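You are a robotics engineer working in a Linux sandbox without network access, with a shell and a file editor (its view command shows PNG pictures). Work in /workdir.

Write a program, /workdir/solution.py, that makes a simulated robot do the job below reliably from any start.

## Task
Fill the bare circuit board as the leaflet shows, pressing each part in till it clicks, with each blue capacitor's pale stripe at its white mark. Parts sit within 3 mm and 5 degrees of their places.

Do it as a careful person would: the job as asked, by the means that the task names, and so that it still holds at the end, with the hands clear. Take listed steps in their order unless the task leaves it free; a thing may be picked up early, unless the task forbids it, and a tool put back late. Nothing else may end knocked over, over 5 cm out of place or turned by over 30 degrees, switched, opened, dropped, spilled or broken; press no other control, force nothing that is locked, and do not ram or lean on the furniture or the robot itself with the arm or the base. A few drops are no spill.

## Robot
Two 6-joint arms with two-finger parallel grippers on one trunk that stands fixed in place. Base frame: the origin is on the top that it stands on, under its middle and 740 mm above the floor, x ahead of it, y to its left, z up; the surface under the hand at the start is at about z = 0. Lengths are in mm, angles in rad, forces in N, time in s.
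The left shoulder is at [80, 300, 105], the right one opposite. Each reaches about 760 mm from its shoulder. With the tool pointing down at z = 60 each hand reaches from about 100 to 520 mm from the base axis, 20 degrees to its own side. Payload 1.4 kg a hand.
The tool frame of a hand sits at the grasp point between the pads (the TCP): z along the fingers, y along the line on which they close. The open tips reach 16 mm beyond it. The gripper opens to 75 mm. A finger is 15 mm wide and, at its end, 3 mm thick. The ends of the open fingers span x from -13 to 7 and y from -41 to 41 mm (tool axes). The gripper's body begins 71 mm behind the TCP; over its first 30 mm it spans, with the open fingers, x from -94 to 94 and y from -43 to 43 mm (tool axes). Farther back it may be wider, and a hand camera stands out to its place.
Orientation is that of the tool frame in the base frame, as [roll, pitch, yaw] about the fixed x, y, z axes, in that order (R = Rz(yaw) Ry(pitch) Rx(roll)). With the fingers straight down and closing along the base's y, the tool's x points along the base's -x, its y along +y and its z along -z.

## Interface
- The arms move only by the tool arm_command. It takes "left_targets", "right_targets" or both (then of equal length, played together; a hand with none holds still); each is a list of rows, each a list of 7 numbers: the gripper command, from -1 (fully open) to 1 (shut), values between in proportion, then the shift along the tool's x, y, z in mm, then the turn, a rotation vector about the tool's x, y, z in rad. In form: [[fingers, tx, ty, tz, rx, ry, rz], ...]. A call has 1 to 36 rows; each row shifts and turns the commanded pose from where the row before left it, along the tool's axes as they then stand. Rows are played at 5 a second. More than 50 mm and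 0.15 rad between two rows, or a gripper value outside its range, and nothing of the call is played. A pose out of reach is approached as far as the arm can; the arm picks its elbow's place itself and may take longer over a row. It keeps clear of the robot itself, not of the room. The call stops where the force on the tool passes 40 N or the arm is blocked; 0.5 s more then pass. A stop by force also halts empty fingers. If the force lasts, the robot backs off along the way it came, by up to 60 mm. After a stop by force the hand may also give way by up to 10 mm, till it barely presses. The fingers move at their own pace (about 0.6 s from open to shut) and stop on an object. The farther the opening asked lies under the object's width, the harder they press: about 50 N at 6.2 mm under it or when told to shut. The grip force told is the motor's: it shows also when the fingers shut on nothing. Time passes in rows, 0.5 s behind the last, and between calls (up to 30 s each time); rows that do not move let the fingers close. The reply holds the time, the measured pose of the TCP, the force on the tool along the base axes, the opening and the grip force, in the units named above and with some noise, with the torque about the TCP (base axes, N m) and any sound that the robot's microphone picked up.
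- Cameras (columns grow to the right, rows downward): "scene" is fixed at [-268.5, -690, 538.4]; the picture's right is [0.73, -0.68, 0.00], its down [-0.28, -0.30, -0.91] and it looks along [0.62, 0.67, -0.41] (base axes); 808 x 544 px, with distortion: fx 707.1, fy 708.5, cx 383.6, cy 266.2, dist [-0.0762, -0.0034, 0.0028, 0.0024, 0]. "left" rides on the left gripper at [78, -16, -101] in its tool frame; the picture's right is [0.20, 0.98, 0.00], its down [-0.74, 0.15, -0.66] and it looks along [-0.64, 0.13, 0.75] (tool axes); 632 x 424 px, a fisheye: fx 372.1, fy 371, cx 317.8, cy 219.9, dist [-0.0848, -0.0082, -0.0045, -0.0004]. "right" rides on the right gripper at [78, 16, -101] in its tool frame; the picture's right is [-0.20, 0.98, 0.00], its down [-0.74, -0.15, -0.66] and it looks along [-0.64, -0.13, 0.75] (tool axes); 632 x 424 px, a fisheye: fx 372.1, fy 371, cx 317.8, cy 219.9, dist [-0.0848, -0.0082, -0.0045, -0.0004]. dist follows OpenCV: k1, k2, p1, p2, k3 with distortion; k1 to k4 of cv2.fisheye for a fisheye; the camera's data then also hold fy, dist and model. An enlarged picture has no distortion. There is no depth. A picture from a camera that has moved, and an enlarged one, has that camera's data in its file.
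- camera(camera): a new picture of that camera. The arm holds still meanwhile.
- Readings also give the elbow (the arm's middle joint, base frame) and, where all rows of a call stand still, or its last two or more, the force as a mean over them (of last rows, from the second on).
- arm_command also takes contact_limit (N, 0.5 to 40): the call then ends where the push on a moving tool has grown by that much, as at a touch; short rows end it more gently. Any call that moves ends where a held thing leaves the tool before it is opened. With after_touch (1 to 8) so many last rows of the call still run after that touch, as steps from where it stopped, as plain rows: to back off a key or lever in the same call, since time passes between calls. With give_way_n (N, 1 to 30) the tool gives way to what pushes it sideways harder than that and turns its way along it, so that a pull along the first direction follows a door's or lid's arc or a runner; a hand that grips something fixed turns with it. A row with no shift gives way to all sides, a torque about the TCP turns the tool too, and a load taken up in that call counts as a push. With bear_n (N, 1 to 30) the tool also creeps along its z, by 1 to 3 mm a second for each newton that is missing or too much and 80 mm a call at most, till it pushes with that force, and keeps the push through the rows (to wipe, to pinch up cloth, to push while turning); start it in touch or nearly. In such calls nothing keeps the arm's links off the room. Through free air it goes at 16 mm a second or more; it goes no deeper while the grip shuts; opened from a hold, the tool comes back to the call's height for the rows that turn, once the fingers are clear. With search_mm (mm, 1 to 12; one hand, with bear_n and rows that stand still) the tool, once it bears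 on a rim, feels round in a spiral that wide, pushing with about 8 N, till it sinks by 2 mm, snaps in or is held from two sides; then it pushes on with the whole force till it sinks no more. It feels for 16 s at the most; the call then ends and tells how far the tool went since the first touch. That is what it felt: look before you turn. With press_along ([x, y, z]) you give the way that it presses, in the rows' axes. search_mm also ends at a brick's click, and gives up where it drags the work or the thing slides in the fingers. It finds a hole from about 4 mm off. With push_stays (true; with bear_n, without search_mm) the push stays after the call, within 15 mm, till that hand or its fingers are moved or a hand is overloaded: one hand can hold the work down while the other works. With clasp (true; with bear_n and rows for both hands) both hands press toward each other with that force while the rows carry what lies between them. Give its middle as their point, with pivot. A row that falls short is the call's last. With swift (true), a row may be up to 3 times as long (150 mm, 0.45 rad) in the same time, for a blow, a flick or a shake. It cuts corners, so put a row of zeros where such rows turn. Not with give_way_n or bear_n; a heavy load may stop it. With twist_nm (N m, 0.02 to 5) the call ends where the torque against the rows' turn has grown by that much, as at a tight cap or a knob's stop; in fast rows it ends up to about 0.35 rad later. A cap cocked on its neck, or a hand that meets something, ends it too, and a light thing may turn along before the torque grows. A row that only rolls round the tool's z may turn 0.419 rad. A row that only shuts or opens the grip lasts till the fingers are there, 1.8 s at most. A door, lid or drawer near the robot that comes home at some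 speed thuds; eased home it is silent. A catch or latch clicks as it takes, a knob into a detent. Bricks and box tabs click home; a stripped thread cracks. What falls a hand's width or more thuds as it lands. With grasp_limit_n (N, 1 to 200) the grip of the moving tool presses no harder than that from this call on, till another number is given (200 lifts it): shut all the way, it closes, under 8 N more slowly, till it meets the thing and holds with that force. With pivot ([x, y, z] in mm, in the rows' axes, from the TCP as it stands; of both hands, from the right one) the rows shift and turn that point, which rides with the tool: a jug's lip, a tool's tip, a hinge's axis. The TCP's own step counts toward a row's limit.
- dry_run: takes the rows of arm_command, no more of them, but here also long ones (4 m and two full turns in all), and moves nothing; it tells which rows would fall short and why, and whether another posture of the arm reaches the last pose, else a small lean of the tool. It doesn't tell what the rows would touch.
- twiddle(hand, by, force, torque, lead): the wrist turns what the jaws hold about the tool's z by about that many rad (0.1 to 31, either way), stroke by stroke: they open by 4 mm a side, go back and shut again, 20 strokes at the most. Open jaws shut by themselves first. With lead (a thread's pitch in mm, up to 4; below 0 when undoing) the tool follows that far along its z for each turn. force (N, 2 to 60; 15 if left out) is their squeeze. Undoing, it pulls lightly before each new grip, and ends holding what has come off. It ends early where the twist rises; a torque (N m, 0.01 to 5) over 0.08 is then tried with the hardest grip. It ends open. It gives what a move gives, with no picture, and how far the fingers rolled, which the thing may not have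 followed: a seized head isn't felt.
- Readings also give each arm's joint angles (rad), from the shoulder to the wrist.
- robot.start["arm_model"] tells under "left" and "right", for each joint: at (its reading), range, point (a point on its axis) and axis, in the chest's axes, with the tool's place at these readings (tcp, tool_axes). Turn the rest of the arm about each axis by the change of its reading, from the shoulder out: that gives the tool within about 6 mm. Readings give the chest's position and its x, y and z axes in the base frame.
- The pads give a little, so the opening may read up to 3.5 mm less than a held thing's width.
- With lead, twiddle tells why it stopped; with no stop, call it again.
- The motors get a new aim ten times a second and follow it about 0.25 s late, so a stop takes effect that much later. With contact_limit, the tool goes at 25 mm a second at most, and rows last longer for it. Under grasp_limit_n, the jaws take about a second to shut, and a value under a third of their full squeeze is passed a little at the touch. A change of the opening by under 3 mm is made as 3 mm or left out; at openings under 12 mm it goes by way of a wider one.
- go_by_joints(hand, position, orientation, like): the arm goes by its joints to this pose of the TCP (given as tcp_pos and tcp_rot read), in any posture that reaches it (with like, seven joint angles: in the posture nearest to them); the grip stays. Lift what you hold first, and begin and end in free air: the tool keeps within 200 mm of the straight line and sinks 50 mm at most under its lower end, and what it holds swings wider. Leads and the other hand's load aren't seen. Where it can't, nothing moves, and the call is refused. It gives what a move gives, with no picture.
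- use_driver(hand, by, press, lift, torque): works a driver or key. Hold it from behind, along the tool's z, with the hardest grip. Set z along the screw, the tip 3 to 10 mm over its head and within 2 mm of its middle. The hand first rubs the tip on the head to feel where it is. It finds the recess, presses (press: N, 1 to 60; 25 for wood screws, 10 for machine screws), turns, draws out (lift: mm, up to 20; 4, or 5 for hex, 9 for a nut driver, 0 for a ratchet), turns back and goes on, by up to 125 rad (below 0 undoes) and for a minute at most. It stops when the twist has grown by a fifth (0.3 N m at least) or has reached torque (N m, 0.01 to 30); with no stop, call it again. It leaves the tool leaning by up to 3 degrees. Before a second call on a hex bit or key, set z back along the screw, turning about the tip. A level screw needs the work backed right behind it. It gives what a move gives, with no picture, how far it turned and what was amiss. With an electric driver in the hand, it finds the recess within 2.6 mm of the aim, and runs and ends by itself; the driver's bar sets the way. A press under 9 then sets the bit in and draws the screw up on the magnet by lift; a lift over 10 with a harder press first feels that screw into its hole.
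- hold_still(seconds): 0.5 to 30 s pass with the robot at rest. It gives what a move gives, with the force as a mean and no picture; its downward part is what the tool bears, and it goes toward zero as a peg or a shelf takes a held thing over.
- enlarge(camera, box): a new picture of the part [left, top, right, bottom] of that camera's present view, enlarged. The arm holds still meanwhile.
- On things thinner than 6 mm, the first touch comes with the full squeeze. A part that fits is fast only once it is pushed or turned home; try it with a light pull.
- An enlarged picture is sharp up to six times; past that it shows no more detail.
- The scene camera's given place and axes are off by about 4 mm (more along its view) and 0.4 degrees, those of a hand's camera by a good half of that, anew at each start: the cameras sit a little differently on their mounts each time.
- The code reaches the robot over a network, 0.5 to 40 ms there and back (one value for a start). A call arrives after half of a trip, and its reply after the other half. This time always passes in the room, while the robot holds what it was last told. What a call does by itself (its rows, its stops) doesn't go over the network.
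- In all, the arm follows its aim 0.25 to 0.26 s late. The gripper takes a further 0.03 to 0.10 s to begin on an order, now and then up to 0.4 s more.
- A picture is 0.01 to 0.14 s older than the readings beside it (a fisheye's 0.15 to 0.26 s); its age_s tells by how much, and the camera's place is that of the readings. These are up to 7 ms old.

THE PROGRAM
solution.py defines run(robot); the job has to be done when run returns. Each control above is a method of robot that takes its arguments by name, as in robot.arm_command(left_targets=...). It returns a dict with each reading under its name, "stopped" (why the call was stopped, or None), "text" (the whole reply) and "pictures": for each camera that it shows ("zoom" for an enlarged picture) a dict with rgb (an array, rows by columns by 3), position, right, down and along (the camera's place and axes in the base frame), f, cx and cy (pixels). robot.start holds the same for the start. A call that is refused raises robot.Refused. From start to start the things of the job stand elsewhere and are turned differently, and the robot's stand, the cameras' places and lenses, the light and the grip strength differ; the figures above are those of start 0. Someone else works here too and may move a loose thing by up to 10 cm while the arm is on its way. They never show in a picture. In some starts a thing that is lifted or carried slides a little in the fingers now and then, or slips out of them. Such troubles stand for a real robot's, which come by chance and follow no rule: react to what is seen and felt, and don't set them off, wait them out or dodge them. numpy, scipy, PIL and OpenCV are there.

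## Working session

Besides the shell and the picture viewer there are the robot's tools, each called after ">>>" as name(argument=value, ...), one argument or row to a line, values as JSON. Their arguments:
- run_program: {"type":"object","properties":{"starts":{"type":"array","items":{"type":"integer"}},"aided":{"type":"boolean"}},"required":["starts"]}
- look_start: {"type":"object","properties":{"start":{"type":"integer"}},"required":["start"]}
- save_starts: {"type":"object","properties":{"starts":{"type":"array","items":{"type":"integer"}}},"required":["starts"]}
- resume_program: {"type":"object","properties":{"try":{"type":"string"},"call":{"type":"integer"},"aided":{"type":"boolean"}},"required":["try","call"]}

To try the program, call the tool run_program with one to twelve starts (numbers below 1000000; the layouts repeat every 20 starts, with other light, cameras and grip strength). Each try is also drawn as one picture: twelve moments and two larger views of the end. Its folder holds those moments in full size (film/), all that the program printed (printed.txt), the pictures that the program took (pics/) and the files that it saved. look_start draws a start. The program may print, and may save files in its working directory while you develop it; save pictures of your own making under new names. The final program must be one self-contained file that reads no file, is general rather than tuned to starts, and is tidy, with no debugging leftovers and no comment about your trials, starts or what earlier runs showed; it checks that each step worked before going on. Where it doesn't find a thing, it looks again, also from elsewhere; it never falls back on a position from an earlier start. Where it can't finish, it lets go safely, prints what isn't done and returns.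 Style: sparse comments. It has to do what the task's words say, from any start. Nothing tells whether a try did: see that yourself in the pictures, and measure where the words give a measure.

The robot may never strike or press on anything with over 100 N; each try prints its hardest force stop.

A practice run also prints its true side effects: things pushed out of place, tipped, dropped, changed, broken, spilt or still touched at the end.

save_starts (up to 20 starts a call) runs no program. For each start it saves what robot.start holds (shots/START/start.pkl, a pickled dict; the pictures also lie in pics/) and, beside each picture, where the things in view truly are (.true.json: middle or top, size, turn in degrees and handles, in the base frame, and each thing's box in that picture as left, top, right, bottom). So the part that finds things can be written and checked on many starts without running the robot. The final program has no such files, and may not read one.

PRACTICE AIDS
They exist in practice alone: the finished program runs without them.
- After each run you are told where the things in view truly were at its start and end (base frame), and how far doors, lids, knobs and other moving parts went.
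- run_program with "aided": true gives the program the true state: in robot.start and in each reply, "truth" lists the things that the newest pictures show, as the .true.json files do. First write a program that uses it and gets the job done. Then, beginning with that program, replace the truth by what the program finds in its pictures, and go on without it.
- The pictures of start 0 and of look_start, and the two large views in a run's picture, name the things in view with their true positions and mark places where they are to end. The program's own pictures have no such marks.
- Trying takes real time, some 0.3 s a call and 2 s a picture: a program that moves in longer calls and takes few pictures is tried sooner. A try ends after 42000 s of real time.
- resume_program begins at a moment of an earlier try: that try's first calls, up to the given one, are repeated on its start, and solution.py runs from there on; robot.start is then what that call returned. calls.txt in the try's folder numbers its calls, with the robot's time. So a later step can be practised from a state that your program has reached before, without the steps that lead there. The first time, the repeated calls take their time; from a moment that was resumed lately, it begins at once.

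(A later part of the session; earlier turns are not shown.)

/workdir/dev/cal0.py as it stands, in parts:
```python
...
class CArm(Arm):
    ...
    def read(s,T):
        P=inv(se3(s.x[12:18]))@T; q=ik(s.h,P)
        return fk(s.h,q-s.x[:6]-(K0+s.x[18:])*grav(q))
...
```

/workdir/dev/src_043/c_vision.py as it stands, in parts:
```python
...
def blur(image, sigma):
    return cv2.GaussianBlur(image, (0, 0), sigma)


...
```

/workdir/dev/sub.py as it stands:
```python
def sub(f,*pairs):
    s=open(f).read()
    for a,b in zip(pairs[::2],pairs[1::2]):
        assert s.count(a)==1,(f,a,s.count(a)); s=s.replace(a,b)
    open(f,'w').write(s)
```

```bash
cd /workdir && cat src/c_vision.py src/d_parts.py
```

```text
# ---------------------------------------------------------------- pictures

def sample(image, pixels):
    flat = pixels.reshape(-1, pixels.shape[-2], 2).astype(np.float32)
    values = cv2.remap(image, flat, None, cv2.INTER_LINEAR, borderMode=cv2.BORDER_REPLICATE)
    return values.reshape(pixels.shape[:-1] + image.shape[2:])


def blur(image, sigma):
    return cv2.GaussianBlur(image, (0, 0), sigma)


class View:
    """A picture with its camera's pose, how sure that pose is, and what of the robot stood in it."""

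    def __init__(self, picture, T=np.eye(4), riding=(), standing=()):
        self.rgb, self.T, self.riding, self.standing = picture['rgb'], T, list(riding), list(standing)
        self.focus = np.array([picture['f'], picture.get('fy', picture['f'])])
        self.size = np.array(self.rgb.shape[1::-1])
        self.bend = picture['dist'] if picture.get('model') == 'fisheye' else None
        self.middle = np.array([picture['cx'], picture['cy']]) - (.5 if self.bend is None else .85)
        self.sureness = np.diag(1 / np.repeat([.8, .003], 3) ** 2)
        self.name, self.gain, self.cache = None, np.ones(3), {}

    @property
    def eye(self):
        return self.T[:3, 3]

    @property
    def robot(self):
        return [(body, self.T @ T) for body, T in self.riding] + self.standing

    def bent(self, angle):
        return angle * np.polyval([*self.bend[::-1], 1], angle * angle)

    def project_local(self, points):
        flat, depth = points[..., :2], points[..., 2]
        if self.bend is None:
            return flat / np.maximum(depth, 1)[..., None] * self.focus + self.middle
        off = norm(flat) + 1e-9
        return flat * (self.bent(np.minimum(np.arctan2(off, depth), 1.35)) / off)[..., None] * self.focus + self.middle

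    def project(self, points):
        return self.project_local((points - self.eye) @ self.T[:3, :3])

    def rays(self, pixels):
        flat = (pixels - self.middle) / self.focus
        if self.bend is not None:
            angles, off = np.linspace(0, 1.35, 200), norm(flat) + 1e-9
            flat = flat * (np.tan(np.interp(off, self.bent(angles), angles)) / off)[..., None]
        return unit(np.concatenate([flat, np.ones(flat.shape[:-1] + (1,))], -1)) @ self.T[:3, :3].T

    def holds(self, pixels, border=3):
        inside = ((pixels > border) & (pixels < self.size - 1 - border)).all(-1)
        return inside if self.bend is None else inside & (norm(pixels - self.middle) < .52 * self.size[0] - border)

    def scale(self, point):
        """Pixels to the millimetre at a point."""
        ray = unit(point - self.eye)
        across = unit(np.cross(ray, self.T[:3, 0]))
        return norm(self.project(point + np.array([across, np.cross(ray, across)])) - self.project(point)).mean()

    def blurred(self, sigma):
        level = max(int(round(2 * np.log2(sigma))), -1)
        if level not in self.cache:
            self.cache[level] = blur(np.float32(self.rgb), 2 ** (level / 2))
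        return self.cache[level]


def shown_edges(view, body, T, scene, thin=1):
    """The body's edge samples that the view shows, in world terms."""
    edges = body.edges[::thin]
    towards = unit(apply(inv(T), view.eye) - edges[:, :3])
    a, b = np.einsum('ij,ij->i', towards, edges[:, 6:9]), np.einsum('ij,ij->i', towards, edges[:, 9:12])
    lengths = edges[:, 12] * norm(np.cross(towards, edges[:, 3:6]))
    lengths = lengths * np.where(a * b < 0, 1, edges[:, 13] * np.clip(4 * np.minimum(a, b) - .2, 0, 1))
    keep = lengths > .2 * edges[:, 12]
    points = apply(T, edges[:, :3])
    keep[keep] = view.holds(view.project(points[keep]), 5)
    points, along = points[keep], edges[keep, 3:6] @ T[:3, :3].T
    across = unit(np.cross(along, points - view.eye))
    seen = in_sight([(body, T)] + scene, view.eye, points)
    for side in (-1, 1):
        seen[seen] = in_sight(view.robot, view.eye, points[seen] + side * across[seen], 1.5)
    return points[seen], along[seen], across[seen], lengths[keep][seen], edges[keep, 14][seen]


def match_edges(view, points, along, across, lengths, bright, reach):
    """How far across each edge sample the picture's own edge lies, and how clear it is (0 to 1)."""
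    centre = view.project(points)
    side, run = view.project(points + across) - centre, view.project(points + along) - centre
    step = np.maximum(reach / 8, .5 / norm(side))
    taps = np.arange(-11, 12)
    spread = unit(run) * (lengths * norm(side))[:, None]
    pixels = (centre[:, None, None] + (side * step[:, None])[:, None, None] * taps[:, None]
              + spread[:, None, None] * np.array([-.33, 0, .33])[:, None, None])
    profile = sample(view.blurred(.8 * np.median(step * norm(side))), pixels).mean(1)
    change = profile[:, 4:] + profile[:, 3:-1] - profile[:, 1:-3] - profile[:, :-4]
    strength = np.where(bright[:, None] == 0, norm(change), np.maximum(change.sum(-1) * np.sign(bright)[:, None], 0) / 1.7)
    inner = strength[:, 1:-1]
    contrast = inner / (profile[:, 3:-3].mean(-1) + 40)
    clear = contrast ** 2 / (contrast ** 2 + .1 ** 2) * ((inner > strength[:, :-2]) & (inner >= strength[:, 2:]))
    offsets = taps[3:-3] * step[:, None]
    best = (clear * contrast ** .25 * np.exp(-(offsets / np.maximum(reach, 4 * step)[:, None]) ** 2)).argmax(1)
    rows = np.arange(len(best))
    before, at, after = (strength[rows, best + k] for k in range(3))
    finer = np.clip((before - after) / np.minimum(2 * (before - 2 * at + after), -1e-6), -.5, .5)
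    smear = np.sign(bright) * np.hypot(bright, np.hypot(1 / norm(side), 1.2 * step)) - bright
    return offsets[rows, best] + finer * step + smear, clear[rows, best], 1 / norm(side)


def edge_pull(view, edges, centre, reach):
    """Normal equations for the motion about centre that lays the edges on the picture's, and their support."""
    points, _, across, lengths, _ = edges
    if len(points) < 3:
        return np.zeros((6, 6)), np.zeros(6), 0.
    offsets, clear, pixel = match_edges(view, *edges, reach)
    spread = np.hypot(.1, .45 * pixel)
    fit = clear / (1 + (offsets / np.maximum(reach / 2.5, 1.5 * spread)) ** 2) ** 2
    rows = np.concatenate([across, np.cross(points - centre, across)], 1)
    weighted = rows.T * (fit * lengths / 6 / spread ** 2)
    return weighted @ rows, weighted @ offsets, fit @ lengths / lengths.sum()


def moved_edges(edges, motion):
    points, along, across, *rest = edges
    return apply(motion, points), along @ motion[:3, :3].T, across @ motion[:3, :3].T, *rest


def best_shift(view, edges):
    """The shift of the camera, of up to a centimetre and a half, that brings the most edges onto some contrast."""
    points, _, across, lengths, _ = (column[::len(column) // 500 + 1] for column in edges)
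    tone = np.log(view.blurred(.7 * view.scale(points.mean(0))) + 40)
    shifts = grid(*[np.arange(-15, 15.1, 1.5)] * 2, np.arange(-9, 10, 4.5)) @ view.T[:3, :3].T
    contrast = norm(np.subtract(*[sample(tone, view.project(points + side * across - shifts[:, None])) for side in (1, -1)]))
    return shifts[np.argmax(contrast ** 2 / (contrast ** 2 + .15 ** 2) @ lengths)]


def anchor(view, scene, landmarks, reaches, least, search=False):
    """Correct the camera's pose by the landmarks' edges; returns the information in them and how much of them agreed."""
    parts = [shown_edges(view, body, T, scene) for body, T in landmarks]
    edges = [np.concatenate(column) for column in zip(*parts)]
    start, total = view.T, np.zeros(6)
    sureness = np.diag(np.repeat([3, .012], 3) ** -2.) if search else view.sureness
    if search:
        if edges[3].sum() < 600:
            return None
        view.T = pose(position=best_shift(view, edges)) @ view.T
    for reach in reaches:
        H, pull, support = edge_pull(view, edges, view.eye, reach)
        step = np.linalg.solve(H + sureness, -pull - sureness @ total)
        view.T, total = about(view.eye, step) @ view.T, total + step
    if support < least:
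        view.T = start
        return None
    view.sureness = sureness + H
    return H, support * edges[3].sum(), support


def find_board(view, margin, turns):
    """Search the picture for the board's print; returns the match's strength and the camera pose it implies."""
    def detail(image):
        return blur(image, 1.2) - blur(image, 5)

    print_ = np.zeros((130 * 8, 190 * 8), np.uint8)
    for loop, bright in silkscreen():
        cv2.fillPoly(print_, [np.int32((loop[:, 1::-1] + (95, 65)) * 8)], int(bright > 0))
    print_ = detail(cv2.resize(np.float32(print_), (190, 130), interpolation=cv2.INTER_AREA))
    xs, ys = np.arange(-65 - margin, 65 + margin) + .5, np.arange(-95 - margin, 95 + margin) + .5
    plane = sample(np.float32(view.rgb), view.project(grid(xs, ys, [BOARD_TOP]).reshape(len(xs), len(ys), 3)))
    green = blur(np.float32(blur(plane[..., 1] - 1.15 * plane[..., 0], 3) > 0), 2)
    plane = np.clip(detail(plane[..., 0]), -12, 20) * green + RANDOM.normal(0, .7, green.shape).astype(np.float32)
    found = []
    for angle, scale in grid(turns, (.88, .94, 1, 1.06, 1.12)):
        turned = cv2.warpAffine(print_, cv2.getRotationMatrix2D((94.5, 64.5), angle, scale), (190, 130))
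        _, strength, _, place = cv2.minMaxLoc(cv2.matchTemplate(plane, turned, cv2.TM_CCORR_NORMED))
        found.append((strength, angle, scale, place))
    strength, angle, scale, (column, row) = max(found)
    motion = shift(row - margin, column - margin) @ turn(Z, np.radians(angle))
    camera = inv(motion) @ view.T
    camera[:3, 3] = (camera[:3, 3] - BOARD_TOP * UP) / scale + BOARD_TOP * UP
    return strength, camera


def locate_board(view, margin):
    """Set the view's pose from a rough one by the board; returns the information in it, or None."""
    guess = view.T
    for margin, turns in [(margin, range(-30, 31, 3))] * (margin > 50) + [(40, range(-8, 9, 2))] * (margin > 10):
        view.T = find_board(view, margin, turns)[1]
    for reaches in ((8, 6, 6, 5, 4, 3), (4, 3, 3, 2, 2, 1.2, .8, .6)):
        view.sureness = np.diag(np.repeat([15, .05], 3) ** -2.)
        agreed = anchor(view, FURNITURE, LANDMARKS, reaches, 0)
    if agreed[2] > .38 and agreed[1] > 1000:
        return agreed[0]
    view.T, view.sureness = guess, np.diag(np.repeat([15, .05], 3) ** -2.)
    return None


def pixel_grid(view, step):
    return grid(*[np.arange(step / 2 - .5, size - step / 2, step) for size in view.size])


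def white_balance(views, scene):
    """The gains that give the pallet its usual colour in these pictures."""
    colours = []
    for view in views:
        pixels = pixel_grid(view, 8)
        pixels = pixels[view.holds(pixels)]
        bare = cast(scene + view.robot, view.eye, view.rays(pixels))[1] == PAINTS.index('pallet')
        colours += list(sample(view.rgb, pixels[None])[0][bare] + 1.)
    colours = np.array(colours)
    tint = np.median((colours / colours[:, 1:2])[colours.max(1) <= max(250, np.percentile(colours.max(1), 20))], 0)
    return np.array([154, 150, 130]) / tint / np.median(colours[:, 1])


# ---------------------------------------------------------------- parts in pictures

# Each paint's colours under white balance: runs from a dark to a light shade, with their spread and share.
SHADES = {
    'pallet': [((70, 67, 56), (220, 213, 185), 2.8, 1), ((15, 13, 6), (90, 82, 50), 5, .05)],
    'mat': [((18, 28, 24), (95, 142, 121), 4.5, 1)],
    'navy': [((12, 15, 21), (80, 95, 128), 4.5, 1), ((4, 4, 4), (30, 32, 34), 4, .1)],
    'board': [((15, 60, 32), (115, 175, 135), 10, 1), ((90, 140, 105), (255, 255, 255), 7, .1)],
    'brass': [((40, 32, 5), (220, 190, 90), 14, 1)],
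    'white': [((115, 111, 104), (255, 250, 245), 4, 1)],
    'metal': [((50, 51, 52), (245, 245, 250), 4, 1), ((60, 59, 53), (160, 157, 144), 3, .4)],
    'red': [((55, 14, 12), (200, 52, 47), 10, 1), ((150, 40, 36), (230, 110, 105), 10, .3)],
    'yellow': [((100, 80, 12), (255, 215, 60), 12, 1)],
    'black': [((5, 5, 5), (60, 61, 62), 3.5, 1), ((60, 61, 62), (130, 132, 132), 3, .2)],
    'coil': [((25, 14, 5), (210, 125, 65), 11, 1), ((10, 28, 12), (75, 155, 85), 10, .4)],
    'blue': [((18, 16, 40), (68, 64, 140), 7, 1), ((50, 48, 100), (140, 138, 175), 8, .25)],
    'stripe': [((85, 83, 97), (225, 222, 242), 6, 1)],
    'grey': [((20, 20, 21), (170, 172, 178), 4, 1)]}
PART_PAINTS = PAINTS[PAINTS.index('white'):-1]
CUBE = pose(Rotation.create_group('O').as_matrix())


def likelihood(colours, paint):
    total = 0
    for dark, light, spread, share in SHADES[paint]:
        run, offset = np.subtract(light, dark, dtype=np.float32), colours - np.float32(dark)
        miss = offset - np.clip(offset @ run / (run @ run), 0, 1)[..., None] * run
        total = total + np.float32(share / spread ** 2 / norm(run)) / (1 + np.einsum('...i,...i', miss, miss) / (6 * spread ** 2)) ** 4
    return total


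def paint_odds(view, scene, step):
    """On a coarser grid: how much more each pixel looks like each part's paint than like what should be there."""
    pixels = pixel_grid(view, step)
    shape = len(np.unique(pixels[:, 0])), -1
    depth, behind, _ = cast(scene + view.robot, view.eye, view.rays(pixels))
    behind = np.where(view.holds(pixels, 0), behind, 0).reshape(shape)
    raw = sample(view.blurred(.45 * step), pixels.reshape(*shape, 2))
    colours = np.minimum(np.where(raw.min(-1, keepdims=True) > 235, raw * view.gain.mean(), raw * view.gain), 255).astype(np.float32)
    likes = {paint: likelihood(colours, paint) for paint in SHADES}
    usual = 3e-7 + .03 * sum(likes.values())
    for paint, like in likes.items():
        usual = usual + like * cv2.dilate(np.uint8(behind == PAINTS.index(paint)), np.ones((3, 3), np.uint8))
    odds = {paint: (likes[paint] - usual) / (likes[paint] + usual) for paint in PART_PAINTS}
    known = ndimage.minimum_filter(~np.isin(behind, [0, PAINTS.index('robot')]), 3)
    return odds, depth.reshape(shape), known


class Clues:
    """A view boiled down for scoring many poses of a part quickly."""

    def __init__(self, view, scene, point):
        self.view, scale = view, view.scale(point)
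        self.step = max(scale / 2.2, 1.)
        odds, depth, known = paint_odds(view, scene, self.step)
        self.depth = ndimage.minimum_filter(depth, 2)
        tone = np.log(sample(view.blurred(.55 * self.step), pixel_grid(view, self.step).reshape(*depth.shape, 2)) + 40)
        du, dv = np.gradient(tone, axis=(0, 1))
        tensor = np.stack([(dv * dv).sum(-1), -2 * (du * dv).sum(-1), (du * du).sum(-1)], -1)
        tensor /= tensor[..., :1] + tensor[..., 2:] + .05 ** 2
        odds['print'] = 5 * (blur(tensor[..., 0] + tensor[..., 2], 1.5) - .45)
        colours = np.stack([np.where(known, odds[p], np.minimum(odds[p], .2)) if p in odds else 0 * depth for p in PAINTS], -1)
        self.levels = [(blur(colours, sigma).reshape(-1, len(PAINTS)), blur(tensor, sigma).reshape(-1, 3) * gain)
                       for sigma, gain in ((2.4, 2.), (.9, 1.2))]

    def cells(self, local):
        pixels = (self.view.project_local(local) + .5) / self.step
        u, v = (np.clip(pixels[..., k], 0, self.depth.shape[k] - 1).astype(np.int32) for k in (0, 1))
        cells = u * self.depth.shape[1] + v
        inside = (np.abs(pixels[..., 0] - u) < 1) & (np.abs(pixels[..., 1] - v) < 1)
        return cells, inside & (norm(local) < self.depth.ravel()[cells] + 3), pixels

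    def colour(self, kind, poses, level=1, thin=1):
        """The area of the part's picture that has the right paint less that which has not, and the whole area."""
        points, normals, area, paints = kind.body.skin
        seen = (inv(self.view.T) @ poses).astype(np.float32)
        local = apply(seen, np.float32(points[::thin]))
        facing = -np.einsum('nmi,nmi->nm', unit(local), np.float32(normals[::thin]) @ np.swapaxes(seen[:, :3, :3], 1, 2))
        cells, shown, _ = self.cells(local)
        weight = np.maximum(facing, 0) * shown * (area * thin) * (paints[::thin] != 'other')
        return (weight * self.levels[level][0][cells, [PAINTS.index(p) for p in paints[::thin]]]).sum(1), weight.sum(1)

    def score(self, kind, poses, level):
        thin = 1 + len(kind.body.edges) // 350
        edges = np.float32(kind.body.edges[::thin])
        seen = (inv(self.view.T) @ poses).astype(np.float32)
        eye = inv(seen)[:, :3, 3]
        a, b = (eye @ edges[:, k:k + 3].T - (edges[:, k:k + 3] * edges[:, :3]).sum(1) for k in (6, 9))
        which, edge = np.nonzero((a * b < 0) | (edges[:, 13] > 0) & (a > 0) & (b > 0))
        local = np.einsum('nij,nj->ni', seen[which, :3, :3], edges[edge, :3]) + seen[which, :3, 3]
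        cells, shown, pixels = self.cells(local)
        along = np.einsum('nij,nj->ni', seen[which, :3, :3], edges[edge, 3:6])
        run = (self.view.project_local(local + along) + .5) / self.step - pixels
        (u, v), tensor = unit(run).T, self.levels[level][1][cells]
        response = np.minimum(tensor[:, 0] * u * u + tensor[:, 1] * u * v + tensor[:, 2] * v * v, 1) - .35
        lines = np.bincount(which, response * shown * edges[edge, 12] * norm(run) / 2.2 * thin, len(poses))
        return self.colour(kind, poses, level, 2)[0] + 2.5 * lines

    def slide(self, kind, T, reach):
        """The pose, shifted across the view to where it suits this picture best."""
        ray = unit(apply(T, kind.middle) - self.view.eye)
        right = unit(np.cross(self.view.T[:3, Y], ray))
        steps = grid(*[np.linspace(-reach, reach, 9)] * 2)
        poses = pose(position=steps @ [right, np.cross(ray, right)]) @ T
        return poses[np.argmax(self.score(kind, poses, 1) - 20 * (norm(steps) / reach) ** 2)]


def evolve(kind, clues, poses, stages):
    """Let each pose try random small changes and keep the better; fewer poses go on from stage to stage."""
    centred, back = poses @ pose(position=kind.middle), pose(position=-kind.middle)
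    for keep, level, rounds, tries, reach, swing in stages:
        def score(candidates):
            return sum(clue.score(kind, candidates @ back, level) for clue in clues)

        scores = score(centred)
        order = np.argsort(-scores)[:keep]
        centred, scores, rows = centred[order], scores[order], np.arange(len(order))
        for _ in range(rounds):
            sizes = RANDOM.choice([.15, .5, 1.], (len(rows), tries, 2))
            changed = centred[:, None] @ exp6(RANDOM.normal(0, 1, (len(rows), tries, 6)) * np.repeat(sizes * (reach, swing), 3, -1))
            new = score(changed.reshape(-1, 4, 4)).reshape(-1, tries)
            best = new.argmax(1)
            better = new[rows, best] > scores
            centred[better], scores[better] = changed[rows, best][better], new[rows, best][better]
    return centred[np.argsort(-scores)] @ back


def polish(kind, T, views, scene, each, prior):
    """Lay the part's edges on those of the views, each view with its own small error.

    Returns the pose, the pose as each view has it, and the lengths of edge that agree and that should show.
    """
    centre, count = apply(T, kind.middle), len(views)
    belief, sureness = prior or (T, np.diag(np.repeat([10, .5], 3) ** -2.))
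    trusts = []
    for view in views:
        lever = np.eye(6)
        lever[:3, 3:] = np.cross(centre - view.eye, np.eye(3))
        trusts.append(np.linalg.inv(lever @ np.linalg.inv(view.sureness) @ lever.T + np.diag(np.repeat([.05, .001], 3) ** 2)))
    for turn_, reach in enumerate((2, 1.5, 1.2, 1, .7, .5)):
        if turn_ % 2 == 0:
            edges = [moved_edges(shown_edges(view, kind.body, own, scene), inv(own)) for view, own in zip(views, each)]
        H, pull = np.zeros((count + 1, 6, count + 1, 6)), np.zeros((count + 1, 6))
        H[-1, :, -1], pull[-1] = sureness, sureness @ twist_at(centre, belief @ inv(T))
        agreed = 0
        for k, view in enumerate(views):
            own, drawn, support = edge_pull(view, moved_edges(edges[k], each[k]), centre, reach)
            tie = trusts[k] @ twist_at(centre, T @ inv(each[k]))
            H[k, :, k], H[k, :, -1], H[-1, :, k], pull[k] = own + trusts[k], -trusts[k], -trusts[k], drawn + tie
            H[-1, :, -1] += trusts[k]
            pull[-1] -= tie
            agreed += support * edges[k][3].sum()
        steps = np.linalg.solve(H.reshape(pull.size, -1), pull.ravel()).reshape(-1, 6)
        *each, T = about(centre, steps) @ np.array(each + [T])
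    return T, each, agreed, sum(e[3].sum() for e in edges)


def unlikely(kind, T, scene):
    """By how much a part lying at this pose would reach into other things, or float above them."""
    points = apply(T, kind.points)
    solid = [item for item in scene if item[0] is not CLIPS] + [(UNDER_BOARD, np.eye(4))]
    depth = -min(clearance(solid, points[:len(points) - len(kind.pins)], 0, 1), clearance(GROUND, points, 0, 1))
    return max(depth - 1.5, clearance(scene, points, 0, 8) - 1.5, 0)


def resting(kind, T, scene):
    """The pose moved up out of the ground, or down onto what is under it, by a little."""
    poses = shift(z=np.arange(0, 3.1, .25)) @ T
    sunk = clearance(GROUND, apply(poses, kind.points), 0, 1) < -.2
    return poses[sunk.argmin()] if sunk[0] else shift(z=-np.clip(clearance(scene, apply(T, kind.points), 0, 3) - .2, 0, 3)) @ T


class Fit:
    """A part's pose in some views, with its merit against other fits and its quality from 0 to 1."""

    def __init__(self, kind, T, clues, scene, lying=True, reach=3., prior=None):
        self.kind = kind
        self.T, self.each, agreed, length = polish(kind, T, [clue.view for clue in clues], scene,
                                                   [clue.slide(kind, T, reach) if reach else T for clue in clues], prior)
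        right, area = np.sum([clue.colour(kind, own[None]) for clue, own in zip(clues, self.each)], 0)[:, 0]
        self.amiss = unlikely(kind, self.T, scene) if lying else 0
        self.merit = agreed - .35 * length + (.25 if lying else .2) * right - 15 * self.amiss
        self.edges, self.colour = agreed / (length + 10), right / (area + 20)
        self.lead = np.inf
        self.quality = self.edges + .5 * self.colour - .05 * self.amiss


def look_alikes(kind):
    """Turns of the part that leave its bulk about as it was."""
    if kind is FUSE:
        return []
    if kind is CAPACITOR:
        turns = [turn(Z, a) @ over for a in np.arange(12) * np.pi / 6 for over in (np.eye(4), FLIP)][1:]
    else:
        turns = [T for T in CUBE if np.abs(np.abs(T[:3, :3]) @ kind.size - kind.size).max() < 5.5 and np.trace(T) < 3.9]
    return [pose(position=kind.middle) @ T @ pose(position=-kind.middle) for T in turns]


def symmetries(kind):
    """Turns of the part after which it fits its place as well as before."""
    if kind is FUSE:
        return (turn(Z, [[0], [np.pi]]) @ about(kind.middle, np.arange(24)[:, None] * [0, 0, 0, 0, np.pi / 12, 0])).reshape(-1, 4, 4)
    return turn(Z, [0.] if kind in (RELAY, RECTIFIER, CAPACITOR) else [0, np.pi])


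def same_pose(kind, A, B, within=3., swing=.3):
    if norm(apply(A, kind.middle) - apply(B, kind.middle)) > within:
        return False
    if kind is FUSE:
        return abs(A[:3, Y] @ B[:3, Y]) > np.cos(swing)
    return angle_between(A @ symmetries(kind), B).min() < swing


def follow_up(kind, T, clues, scene, spread):
    """The best fit near where a part should be, or turned over or round if that suits the pictures far better."""
    centre, eye = apply(T, kind.middle), clues[0].view.eye
    fits = [Fit(kind, T, clues, scene, False, reach, (T, spread)) for reach in (0, 3)]
    for _ in range(4):
        starts = []
        for start in evolve(kind, clues, np.repeat(T[None], 20, 0), [(20, 0, 7, 8, 4, .12), (8, 1, 6, 10, 1, .06)]):
            if len(clues) == 1:
                ray = apply(start, kind.middle) - eye
                start = pose(position=unit(ray) * norm(centre - eye) - ray) @ start
            if len(starts) < 3 and not any(same_pose(kind, start, other, .5, .06) for other in starts):
                starts.append(start)
        fits += [Fit(kind, start, clues, scene, False, reach, (T, spread / 9)) for start, reach in zip(starts[:1] + starts, (2, 0, 0, 0))]
        best = max(fits, key=lambda fit: fit.merit - 4 * norm(twist_at(centre, fit.T @ inv(T)) @ np.linalg.cholesky(spread)))
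        if best.edges > .66:
            break
    turned = [best.T @ other for other in look_alikes(kind) if not same_pose(kind, other, np.eye(4))]
    scores = sum(clue.score(kind, own @ inv(best.T) @ np.array(turned), 1) for clue, own in zip(clues, best.each)) if turned else []
    rivals = [Fit(kind, turned[i], clues, scene, False, 2, (turned[i], spread / 9)) for i in np.argsort(scores)[::-1][:2]]
    return max([best, *[fit for fit in rivals if fit.edges > best.edges - .1]], key=lambda fit: fit.merit + 25 * (fit is best))


def recognise(kind, clues, scene, point):
    """The best fit of a kind near a point; its lead is over the best different pose."""
    turns = (turn(Z, np.arange(5) * np.pi / 10)[:, None] @ CUBE).reshape(-1, 4, 4)
    size = kind.size.max()
    within = kind.middle + RANDOM.uniform(-.15, .15, (4, len(turns), 3)) * np.arange(4)[:, None, None] * kind.size
    start = evolve(kind, clues, (pose(position=point) @ turns @ pose(position=-within)).reshape(-1, 4, 4), [(16, 0, 5, 8, size / 5, .1)])[0]
    seeds = pose(position=apply(start, kind.middle)) @ turns @ pose(position=-kind.middle)
    poses = evolve(kind, clues, np.concatenate([start[None], seeds]),
                   [(60, 0, 4, 5, size / 14, .2), (20, 0, 6, 8, 1.5, .15), (8, 1, 8, 12, .7, .08)])
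    fits = []
    for T in poses:
        if len(fits) < 3 and not any(same_pose(kind, T, fit.T, 1.5, .15) for fit in fits):
            fits.append(Fit(kind, T, clues, scene))
    first = max(fits, key=lambda fit: fit.merit)
    for other in look_alikes(kind):
        if not any(same_pose(kind, first.T @ other, fit.T, 1, .1) for fit in fits):
            fits.append(Fit(kind, first.T @ other, clues, scene))
    best = max(fits, key=lambda fit: fit.merit)
    best.lead = min([best.merit - fit.merit for fit in fits if not same_pose(kind, fit.T, best.T, 4, .6)], default=np.inf)
    return best


# The paints that give a thing away, the kinds that it may then be, and its rough radius.
SIGNS = [(('blue', 'stripe'), [CAPACITOR], 16), (('yellow',), [FILM], 9), (('red',), [RED], 6), (('coil',), [CHOKE], 11),
         (('black',), [RELAY, CHOKE, RECTIFIER], 12), (('metal',), [RECTIFIER, FUSE, RELAY], 8),
         (('white', 'metal'), [WHITE, RESISTOR, FUSE, RECTIFIER], 6)]


def strangers(views, scene, area):
    """Places where the views agree on a part's paint that the scene doesn't explain: strength, point and sign."""
    xs, ys = (np.arange(area[:, k].min() - 10, area[:, k].max() + 11, 3) for k in (X, Y))
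    ground = grid(xs, ys, [200.])
    ground[:, Z] = np.maximum(PALLET_TOP * (PALLET.solids[0].distance(ground * (1, 1, 0) + 5 * UP) < 3),
                              BOARD_TOP * (np.abs(ground[:, :2]) < (66, 96)).all(1))
    total, count = np.zeros((2, len(SIGNS), len(ground)))
    for view in views:
        odds, depth, known = paint_odds(view, scene, 2)
        for k, (paints, _, radius) in enumerate(SIGNS):
            local = apply(inv(view.T), ground + radius * UP)
            pixels, distance = view.project_local(local), norm(local)
            near = np.flatnonzero(view.holds(pixels, 2) & (distance < 480))
            cells = (pixels[near, ::-1] - .5)[None] / 2
            shown = (sample(np.float32(known), cells)[0] > .9) & (sample(depth, cells)[0] > distance[near] - radius)
            weight = shown * np.minimum(300 / distance[near], 1) ** 2
            total[k, near] += weight * sample(np.float32(np.maximum(np.max([odds[p] for p in paints], 0), 0)), cells)[0]
            count[k, near] += weight
    found = []
    for sign, sums, counts in zip(SIGNS, total, count):
        heat = blur((sums / (counts + .3)).reshape(len(xs), len(ys)), sign[2] / 3 * .6)
        peaks = np.flatnonzero((heat == ndimage.maximum_filter(heat, sign[2] * 2 // 3 + 1)) & (heat > .1))
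        found += [(heat.flat[k], ground[k] + sign[2] * UP, sign) for k in peaks]
    return sorted(found, key=lambda item: -item[0])
```

>>> run_program(
  starts=[200],
  aided=true,
)

```text
start 200: the program ran to its end; ended at 666 s after 312 calls; force stops 0; side effects: none; picture: runs/044_start200/film.png
truly, at the start (base frame, mm): cartridge fuse middle [470.0, -222.0, 20.0], turned 106.0 degrees; white header middle [179.0, 164.0, 20.0], turned -83.0 degrees; red header middle [153.0, -103.0, 9.0], turned -90.0 degrees; film capacitor middle [316.0, 172.0, 21.0], turned 111.0 degrees; film capacitor middle [314.0, -300.0, 21.0], turned -101.0 degrees; power relay middle [214.0, 109.0, 29.0], turned 132.0 degrees; cement resistor middle [211.0, -85.0, 20.0], turned 135.0 degrees; cement resistor middle [140.0, 126.0, 5.0], turned 166.0 degrees; finned rectifier middle [263.0, 37.0, 23.0], turned -13.0 degrees; ring choke middle [462.0, -33.0, 25.0], turned -112.0 degrees; electrolytic capacitor middle [408.0, 144.0, 31.0], turned 47.0 degrees; electrolytic capacitor middle [474.0, 65.0, 31.0], turned 9.0 degrees; electrolytic capacitor middle [472.0, -164.0, 31.0], turned -116.0 degrees; electrolytic capacitor middle [465.0, -339.0, 31.0], turned -137.0 degrees; bare board middle [353.0, -70.0, 38.0], turned -90.0 degrees; board kit pallet middle [443.0, -70.0, 20.0], turned -90.0 degrees
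truly, at the end (base frame, mm): cartridge fuse middle [307.0, -83.0, 42.0], turned -90.0 degrees; white header middle [307.0, 8.0, 37.0], turned 90.0 degrees; red header middle [307.0, -154.0, 37.0], turned 90.0 degrees; film capacitor middle [316.0, 172.0, 21.0], turned 111.0 degrees; film capacitor middle [314.0, -300.0, 21.0], turned -101.0 degrees; power relay middle [214.0, 109.0, 29.0], turned 132.0 degrees; cement resistor middle [211.0, -85.0, 20.0], turned 135.0 degrees; cement resistor middle [140.0, 126.0, 5.0], turned 166.0 degrees; finned rectifier middle [263.0, 37.0, 23.0], turned -13.0 degrees; ring choke middle [462.0, -33.0, 25.0], turned -112.0 degrees; electrolytic capacitor middle [408.0, 144.0, 31.0], turned 47.0 degrees; electrolytic capacitor middle [474.0, 65.0, 31.0], turned 9.0 degrees; electrolytic capacitor middle [472.0, -164.0, 31.0], turned -116.0 degrees; electrolytic capacitor middle [465.0, -339.0, 31.0], turned -137.0 degrees; bare board middle [353.0, -70.0, 38.0], turned -90.0 degrees; board kit pallet middle [443.0, -70.0, 20.0], turned -90.0 degrees
3 seated 312 calls 86 s cpu
```

```bash
cd /workdir && grep MEM runs/044_start200/trace.txt; sed -n 90,242p src/a_math.py
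```

```text
2 MEM clearance before 94 peak 94 after 94
8 MEM find_board before 99 peak 131 after 106
10 MEM find_board before 112 peak 145 after 119
20 MEM find_board before 154 peak 160 after 160
22 MEM clearance before 172 peak 178 after 178
35 MEM anchor before 188 peak 194 after 194
45 MEM anchor before 206 peak 212 after 213
51 MEM find_board before 213 peak 247 after 223
62 MEM find_board before 256 peak 262 after 262
67 MEM anchor before 275 peak 278 after 278
67 MEM clearance before 287 peak 291 after 291
83 MEM anchor before 302 peak 308 after 308
89 MEM cast before 322 peak 324 after 324
89 MEM cast before 336 peak 340 after 340
89 MEM cast before 351 peak 353 after 353
89 MEM paint_odds before 363 peak 366 after 366
89 MEM paint_odds before 372 peak 381 after 381
89 MEM paint_odds before 389 peak 395 after 395
89 MEM clearance before 407 peak 425 after 415
91 MEM clearance before 434 peak 443 after 443
95 MEM cast before 468 peak 468 after 468
95 MEM cast before 486 peak 488 after 488
95 MEM evolve before 502 peak 506 after 506
175 MEM now 438
189 MEM now 438
211 MEM now 438
211 MEM clearance before 490 peak 543 after 517
211 MEM berth before 464 peak 560 after 464
211 MEM berth before 487 peak 577 after 487
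226 MEM now 487
243 MEM now 487
263 MEM now 487
276 MEM now 487
293 MEM now 487

class Solid:
    """A convex piece of one colour; outlined is how much its edges count in a picture."""

    def __init__(self, corners, paint, outlined=1.):
        corners = np.asarray(corners, float)
        hull = ConvexHull(corners)
        first = (np.abs(hull.equations[:, None] - hull.equations).max(2) < 1e-4).argmax(1)
        self.planes = hull.equations[np.unique(first)].astype(np.float32)
        self.corners, self.paint, self.outlined = corners[hull.vertices], paint, outlined
        self.low, self.high = corners.min(0), corners.max(0)
        self.centre = (self.low + self.high) / 2
        self.radius = norm(self.corners - self.centre).max()
        self.triangles = [(corners[t], e[:3]) for t, e in zip(hull.simplices, hull.equations)]
        self.edges = [(*corners[np.delete(hull.simplices[i], k)], hull.equations[i, :3], hull.equations[j, :3])
                      for i, row in enumerate(hull.neighbors) for k, j in enumerate(row) if first[i] < first[j]]

    def distance(self, points):
        return (self.planes[:, :3] @ points.T + self.planes[:, 3:]).max(0)


def box(xs, ys, zs, paint, outlined=1.):
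    return Solid(grid(*[(-s / 2, s / 2) if np.isscalar(s) else s for s in (xs, ys, zs)]), paint, outlined)


def circle(radius, z=0, x=0, y=0, sides=32):
    a = np.arange(sides) * 2 * np.pi / sides
    return np.stack([x + radius * np.cos(a), y + radius * np.sin(a), z + 0 * a], 1)


def rectangle(length, width, z=0, x=0, y=0):
    return np.array([(x + i * length / 2, y + j * width / 2, z) for i, j in ((1, 1), (-1, 1), (-1, -1), (1, -1))])


def lathe(profile, paint, T=np.eye(4), sides=32, outlined=1.):
    return Solid(apply(T, np.concatenate([circle(r, z, sides=sides) for r, z in profile])), paint, outlined)


def outline(loop, normal=UP, bright=0):
    """Printed edges round an anticlockwise loop; bright is above 0 where the inside is the lighter."""
    return [(a, b, np.array(normal, float), bright) for a, b in zip(loop, np.roll(loop, -1, 0))]


class Body:
    """Solids and printed edges, sampled for matching with pictures and for collision checks."""

    def __init__(self, solids, marks=(), step=2.5, repaint=None):
        self.solids = solids
        self.corners = np.concatenate([s.corners for s in solids])
        self.centre = (self.corners.min(0) + self.corners.max(0)) / 2
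        self.radius = norm(self.corners - self.centre).max()
        self.marks, self.step, self.repaint = marks, step, repaint
        self._edges = self._skin = None

    def buried(self, points, depth):
        return np.min([s.distance(points) for s in self.solids], 0) < -depth

    @property
    def edges(self):
        """Rows of point, direction, the two faces' normals, length, sharpness and polarity."""
        if self._edges is None:
            lines = [(*e, e[2] @ e[3] < .7, 0, s.outlined) for s in self.solids if s.outlined for e in s.edges]
            lines += [(a, b, n, n, True, bright, 1) for a, b, n, bright in self.marks]
            rows = []
            for a, b, n1, n2, sharp, bright, weight in lines:
                length = norm(b - a)
                count = int(np.clip(np.round(length / self.step), 1, 40))
                rows += [np.r_[a + (b - a) * (k + .5) / count, (b - a) / length, n1, n2,
                               weight * min(length / count, 1.5 * self.step), sharp, bright] for k in range(count)]
            rows = np.array(rows)
            self._edges = rows[~self.buried(rows[:, :3], .05)]
        return self._edges

    @property
    def skin(self):
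        """Surface points with their normals, areas and paints, but for those in narrow slots."""
        if self._skin is None:
            faces = [(t, n, s.paint) for s in self.solids for t, n in s.triangles]
            corners = np.array([f[0] for f in faces])
            ends = np.cumsum(norm(np.cross(corners[:, 1] - corners[:, 0], corners[:, 2] - corners[:, 0])) / 2)
            k = np.arange(int(np.clip(ends[-1] / 5, 250, 700)))
            which = np.searchsorted(ends, (k + .5) / len(k) * ends[-1])
            a, b = np.sqrt(k * .7548777 % 1)[:, None], (k * .5698403 % 1)[:, None]
            points = (1 - a) * corners[which, 0] + a * (1 - b) * corners[which, 1] + a * b * corners[which, 2]
            normals = np.array([faces[i][1] for i in which])
            paints = np.array([faces[i][2] for i in which], object)
            if self.repaint:
                self.repaint(points, paints)
            keep = ~self.buried(points + .2 * normals, 0) & ~self.buried(points + 5 * normals, 0)
            self._skin = points[keep], normals[keep], ends[-1] / len(k), paints[keep]
        return self._skin


def cast(scene, origin, rays):
    """Distance along each unit ray to the first solid of the scene, that solid's paint, and its body's index."""
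    rays = rays.astype(np.float32)
    depth, paint, owner = np.full(len(rays), 1e4, np.float32), np.zeros(len(rays), int), np.full(len(rays), -1)

    def towards(directions, offset, radius):
        return directions @ offset.astype(np.float32) > (np.sqrt(offset @ offset - radius ** 2)
                                                         if offset @ offset > radius ** 2 else -1e9)

    for index, (body, T) in enumerate(scene):
        near = np.flatnonzero(towards(rays, apply(T, body.centre) - origin, body.radius))
        if not len(near):
            continue
        start, local = apply(inv(T), origin), rays[near] @ T[:3, :3].astype(np.float32)
        for solid in body.solids:
            some = np.flatnonzero(towards(local, solid.centre - start, solid.radius))
            height = (solid.planes[:, :3] @ start + solid.planes[:, 3]).astype(np.float32)
            if not len(some) or height.max() <= 0:
                continue
            rate = solid.planes[:, :3] @ local[some].T
            front = height > 0
            enter = (height[front, None] / np.maximum(-rate[front], 1e-9)).max(0)
            leave = (-height[~front, None] / np.maximum(rate[~front], 1e-9)).min(0)
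            hit = (enter < leave) & (enter < depth[near[some]])
            where = near[some[hit]]
            depth[where], paint[where], owner[where] = enter[hit], PAINTS.index(solid.paint), index
    return depth, paint, owner


def in_sight(scene, origin, points, slack=.4):
    return cast(scene, origin, unit(points - origin))[0] > norm(points - origin) - slack


def clearance(scene, points, radii=0., most=10.):
    """Least gap between the scene and each set of balls (..., n, 3), up to a limit."""
    shape = points.shape[:-1]
    flat = points.reshape(-1, 3).astype(np.float32)
    radii = np.broadcast_to(np.float32(radii), shape).ravel()
    gap = np.full(len(flat), most, np.float32)
    for body, T in scene:
        corners = apply(T, body.corners)
        near = np.flatnonzero(flat[:, Z] - radii < corners[:, Z].max() + most)
        for axis in (X, Y):
            value, reach = flat[near, axis], radii[near] + most
            near = near[(value > corners[:, axis].min() - reach) & (value < corners[:, axis].max() + reach)]
        if not len(near):
            continue
        local, reach = apply(inv(T).astype(np.float32), flat[near]), radii[near] + most
        columns = np.ascontiguousarray(local.T)
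        low, high = columns.min(1) - reach.max(), columns.max(1) + reach.max()
        for solid in body.solids:
            if (solid.low > high).any() or (solid.high < low).any():
                continue
            middle, half = np.float32(solid.centre)[:, None], np.float32(solid.high - solid.low)[:, None] / 2
            some = np.flatnonzero((np.abs(columns - middle) - half).max(0) < reach)
            if len(some):
                where = near[some]
                gap[where] = np.minimum(gap[where], solid.distance(local[some]) - radii[where])
    return gap.reshape(shape).min(-1)
```

```bash
cd /workdir && python - <<'E'
exec(open('dev/sub.py').read())
sub('src/c_vision.py',"self.name, self.gain, self.cache = None, np.ones(3), {}","self.name, self.gain = None, np.ones(3)",
"""        level = max(int(round(2 * np.log2(sigma))), -1)
        if level not in self.cache:
            self.cache[level] = blur(np.float32(self.rgb), 2 ** (level / 2))
        return self.cache[level]
""","""        return self.blur_level(max(int(round(2 * np.log2(sigma))), -1))

    @functools.lru_cache(24)
    def blur_level(self, level):
        return blur(np.float32(self.rgb), 2 ** (level / 2))
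""")
E
grep -n "\.name" src/c_vision.py src/d_parts.py src/e_arm.py | grep -i "view\|self.name, self.gain"; grep -n "cache" dev/lib.py dev/v.py
awk '$1>=349 && $1<=466' runs/043_start219/trace.txt | grep -v "slide\|press\|settle" | cut -c1-170 | head -60
```

```text
src/c_vision.py:25:        self.name, self.gain = None, np.ones(3)
src/e_arm.py:364:        view.name, view.gain, view.q = self.name, self.gain, self.q
349 plan film capacitor 0 r 0.0 1s
349  pick t=794
353    fit #42 e0.84 c0.80 [-0.3  0.4  0.4  0.2 -0.9  0. ]
360    width right 0.0 25.0
362    fit #43 e0.83 c0.66 [ 3.  -0.6 -4.1 -0.5  3.7 -0.4]
362 plan film capacitor 0.7 r 0.0 0s
362  insert t=815
363    OFF right [ -6.4  -8.8   8.9 -69.4   2.2   6. ]
365    sight #44 right [-0.3  0.9 -0.5 -0.1  0.1  0.1] [-0.2  0.9 -0.5]
367    sight #45 left [ 0.4  0.7 -0.1  0.   0.1  0.2] [ 0.3  0.6 -0.1]
370    fit #46 e0.59 c0.46 [ 0.1  0.1 -0.1  0.2  0.3  0.3] [ 0.1  0.1 -0.1  0.2  0.3  0.3]
370   peck [-1.1  0.5  3.9] [-1.3  0.5  3.9] [0.1 0.7 0.6] IN 2 T(-8.0 24.0 48.0) tilt 2
382    sight #47 left [ 0.4  0.4  0.  -0.   0.   0.2] [0.4 0.4 0.1]
384    fit #48 e0.54 c0.50 [ 0.   0.5  0.1 -3.4 -0.2 -2.9] [-0.   0.5  0.1 -3.4 -0.2 -2.9]
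384   peck [-2.1 -1.1  2.7] [-1.2 -1.2  1.4] [-3.5  0.7 -2.5] IN 2 T(-8.0 22.0 46.0) tilt 2
385    width right 31.0 31.0
386    width right 0.0 20.8
398    sight #49 left [ 0.4  0.5 -0.3 -0.   0.1  0.2] [ 0.4  0.4 -0.2]
400    fit #50 e0.36 c0.70 [-18.6  -0.3   0.2  -1.4  37.7  -7.4] [-18.6  -0.3   0.2  -1.4  37.7  -7.4]
400   peck [-33.3  -1.5  -2.9] [-31.2  -1.8  -5.6] [-5.5 39.7 -8.6]  2 T(-26.0 22.0 39.0) tilt 89
400 SETBACK the film capacitor has shifted in the fingers
400  recover t=896
401    width left 15.0 15.0
402    width right 0.0 20.8
404    fit #51 e0.38 c0.67 [-1.8  0.2  2.   0.2 -2.1  1. ]
404 plan film capacitor 0.7 rl>put 5.1 3s
404  hand_over t=904
410    fit #52 e0.35 c0.14 [ 0.2 -2.   1.  -5.9 -7.6 -5. ] [-0.4 -0.7  0.7 -5.9 -7.7 -5.1]
416    width left 0.0 25.4
417    width right 29.8 29.8
419    fit #53 NONE
421 plan film capacitor 0.7 lr 1.0 0s
421  hand_over t=948
425    fit #54 e0.61 c-0.03 [   0.     2.2   -1.3  -33.2 -132.5 -113.7] [   0.6    1.    -1.3  -32.9 -133.2 -113.1]
425 SETBACK the film capacitor has shifted in the fingers
425  recover t=958
426    width right 19.0 18.8
427    width left 0.0 25.2
428    fit #55 e0.72 c-0.01 [-0.   0.   0.  -1.4 -0.2  0.5]
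428 plan film capacitor 0.7 lr 2.2 1s
428  hand_over t=963
434    fit #56 e0.72 c0.53 [ 0.4  1.6  0.3 -0.6 -1.1 -0.1] [-0.5  0.3  0.9 -0.5 -1.1  0. ]
440    width right 0.0 10.1
441    width left 34.2 34.2
443    fit #57 e0.67 c-0.07 [ 0.4 -0.4  0.4 -0.6 -0.4  0.6]
445 plan film capacitor 0.7 r 0.0 0s
445  insert t=1001
448    sight #58 right [ 0.4  0.5 -0.2 -0.   0.2  0.1] [ 0.4  0.5 -0.1]
450    sight #59 left [-0.3  1.   0.5 -0.1 -0.  -0.1] [-0.3  0.7  0.4]
453    fit #60 e0.60 c0.47 [-0.4 -1.1  1.7  1.5  0.8 -0. ] [-0.4 -1.   1.7  1.5  0.8 -0. ]
453   peck [-1.7  1.7  9.1] [-1.6  1.7  8.6] [1.6 0.8 0.4]  2 T(-5.0 -16.0 49.0) tilt 1
456    fit #61 e0.54 c0.47 [ 0.1 -0.1  0.  -0.3 -0.6 -0.2] [ 0.1 -0.1  0.  -0.3 -0.6 -0.1]
456   peck [-0.1  0.3  5.8] [-0.1  0.3  5.8] [-0.  -0.7 -0. ]  2 T(-4.0 -17.0 46.0) tilt 1
460    fit #62 e0.57 c0.44 [ 0.1 -0.   0.1 -0.  -0.  -0.6] [ 0.1 -0.   0.1 -0.  -0.  -0.6]
460   probe [-0.   0.1  3.7] [-0.1  0.1  3.7] [-0.1 -0.7 -0.2] IN 2 T(-4.0 -17.0 44.0) tilt 1
464    ! right None ['heard: snap']
466    width right 16.0 15.9
```

```bash
cd /workdir && awk '$1>=667 && $1<=730' runs/043_start212/trace.txt | grep -v "slide\|settle" | cut -c1-170 | head -50; echo; awk '$1>=598 && $1<=640 || $1>=711 && $1<=745' runs/043_start202/trace.txt | grep -v "slide\|press" | cut -c1-170 | head -60
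```

```text
669    fit #87 e0.59 c0.16 [ 0.6  1.3 -1.1 -0.7  0.6  0.7] [ 0.1  0.2  0.1 -0.5  0.7  0.7]
675    width right 0.0 9.0
676    width left 21.9 21.8
678    fit #88 e0.49 c0.52 [ 0.2  0.4 -0.2 -0.5  0.3  0.2]
680 plan resistor 0.7 r 0.4 0s
680  insert t=1383
683    sight #89 right [-1.   1.1  0.3 -0.   0.   0.2] [-0.9  1.   0.3]
685    sight #90 left [-0.5 -0.7 -0.1  0.1 -0.  -0.3] [-0.5 -0.6 -0.1]
688    fit #91 e0.64 c0.36 [-0.1 -1.7  2.4  3.   0.1  0.5] [-0.1 -1.6  2.4  3.   0.1  0.4]
688   peck [-0.1 -0.7  7.2] [-0.  -0.7  6.8] [2.7 0.3 0.6]  2 T(-46.0 24.0 50.0) tilt 2
689    press [  0.  -25.9 -14.   17.1 -13.9  -0.5] [ 0.2 -1.2  6. ] [-46.1  25.3  39. ]
690    press [ -0.1 -50.9 -34.1  43.  -26.4  -0.7] [ 1.2  1.2 12. ] [-46.3  25.4  38.2]
692    fit #92 e0.57 c0.13 [ 0.3  0.3  0.  -1.7  1.8  0.5] [ 0.3  0.3  0.  -1.7  1.8  0.5]
692   probe [-0.4 -0.8  5.7] [-0.3 -0.8  5.6] [1.  2.3 1. ]  2 T(-46.0 25.0 49.0) tilt 2
693    press [ 0.  -2.6 -1.1  1.  -4.5  0. ] [-0.7 -1.9 -0.8] [-45.9  24.7  39.7]
693 SETBACK the resistor has shifted in the fingers
693  recover t=1411
694    width left 21.9 21.8
695    width right 0.0 9.0
697    fit #93 e0.55 c0.31 [ 0.3  0.7 -0.7 -2.3  1.1  0.3]
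697 plan resistor 0.7 r 0.8 0s
697  insert t=1416
702    sight #94 right [-0.6 -0.   0.1 -0.   0.   0.1] [-0.5 -0.   0.1]
704    sight #95 left [ 0.4 -0.4  0.9  0.2 -0.  -0. ] [ 0.3 -0.3  0.7]
707    fit #96 e0.54 c0.47 [ 0.3 -0.4  0.7  1.   2.  -1.5] [ 0.3 -0.4  0.7  1.   2.  -1.5]
707   peck [-2.7  1.   5.6] [-2.8  1.   5.5] [ 0.8  2.4 -1. ]  2 T(-49.0 26.0 49.0) tilt 1
712    fit #97 e0.61 c0.34 [ 0.8  0.1 -0.5 -0.4  3.4 -0.5] [ 0.8  0.1 -0.5 -0.4  3.4 -0.5]
712   lift [-3.1  0.9  7.3] [-3.3  0.9  7.2] [ 0.3  5.9 -1.6]  2 T(-49.0 26.0 51.0) tilt 1
715    fit #98 e0.57 c0.40 [-0.1  0.1 -0.1 -0.3 -0.5 -0.1] [-0.1  0.1 -0.1 -0.3 -0.5 -0.1]
715   peck [-0.4 -0.2  5.8] [-0.4 -0.2  5.8] [ 0.1 -0.4 -0.3]  2 T(-47.0 26.0 49.0) tilt 3
716    press [  0.  -23.1 -23.6  21.4 -18.1   1.4] [-1.1 -2.4  4.5] [-46.6  26.9  38.3]
717    press [ -0.  -51.4 -31.9  36.2 -36.4   1.7] [ 0.7  1.1 12.4] [-46.8  26.7  36.9]
719    fit #99 e0.54 c0.39 [-0.2  0.   0.  -0.1 -0.7  0.3] [-0.2  0.1  0.  -0.1 -0.7  0.3]
719   probe [-0.3 -0.2  4.1] [-0.4 -0.2  4.2] [-0.2 -1.  -0.1] IN 2 T(-47.0 26.0 47.0) tilt 3
719 SETBACK the left arm has no free way
720    press [ -0.  -81.9 -34.6  44.8 -53.3   1.9] [-0.5  0.  14.2] [-47.1  26.9  34.8]
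721    ! right None ['heard: snap']
721    press [   0.4 -100.5  -53.2   58.1  -71.5    0.7] [-0.6  0.7 20.2] [-47.2  27.1  31.3]
722    press [ 0.  -8.2  3.5 -1.7 -5.9  0.9] [-0.2 -1.9  0.1] [-46.3  26.5  34. ]
723    width right 15.0 14.8
723 SETBACK the left arm has no free way
724 plan rectifier 0 rl 5.0 1s
724  pick t=1475
728    fit #100 e0.72 c0.76 [ 0.3 -0.2  0.8 -0.1 -0.1 -0.1]

598 plan resistor 0 rl 7.3 3s
598  pick t=1343
600    fit #76 e0.65 c0.47 [ 0.2  0.2 -0.8 -0.9 -0.7 -0.3]
605    settle 3.5->1.1 in 4
605 SETBACK the right arm cannot go that way
605  recover t=1357
606    width left 16.1 16.1
607    width right 26.0 25.9
608  find_again t=1362
618  inspect #77 [136. 155.  21.] resistor q0.86 lead116 n3
618 plan resistor 0 rl 8.3 14s
618  pick t=1380
620    fit #78 e0.65 c0.12 [ 0.6 -0.4 -0.4 -1.4 -0.8 -0.5]
626    settle 1.2->0.6 in 5
635    settle 2.9->3.2 in 8
636    width right 29.9 30.0
637 SETBACK the right hand did not get hold of the resistor
637  recover t=1430
638    width left 16.1 16.1
639    width right 29.9 30.0
639  find_again t=1434
711 plan resistor 0 None 0s
711 plan resistor 0.7 lr>put 4.6 9s
711  pick t=1583
715    fit #90 e0.78 c0.79 [ 0.1 -0.4  1.2 -0.2 -2.2 -0.2]
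720    settle 0.8->1.0 in 4
721    settle 0.6->0.6 in 0
722    width left 0.0 29.3
724    fit #91 e0.64 c0.75 [ 1.8  0.3 -0.8  0.5  3.9  1. ]
724 plan resistor 0.7 lr>put 2.7 5s
724  hand_over t=1615
728    fit #92 e0.71 c0.71 [ 0.5 -0.1  1.2 -1.9 -0.6 -0.3] [ 0.2 -0.5 -1.4 -2.1 -0.3 -0.4]
728 SETBACK the resistor has shifted in the fingers
728  recover t=1630
729    width right 22.0 22.1
730    width left 0.0 29.3
733    fit #93 e0.67 c0.77 [ 0.1 -0.1 -0.3  1.6  0.5  0.1]
733 plan resistor 0.7 lr>put 2.7 6s
733  hand_over t=1639
733 SETBACK the right arm has no free way
733  recover t=1639
734    width right 22.0 22.1
735    width left 0.0 29.3
736    fit #94 e0.69 c0.76 [ 0.  -0.1 -0.2  1.   0.4  0. ]
736 plan resistor 0.7 lr>put 2.9 5s
736  hand_over t=1649
736 SETBACK the right arm has no free way
736  recover t=1649
737    width right 22.0 22.1
738    width left 0.0 29.3
739    fit #95 e0.69 c0.80 [ 0.  -0.  -0.   0.2  0.   0. ]
739  set_aside t=1658
739  put_down t=1658
```

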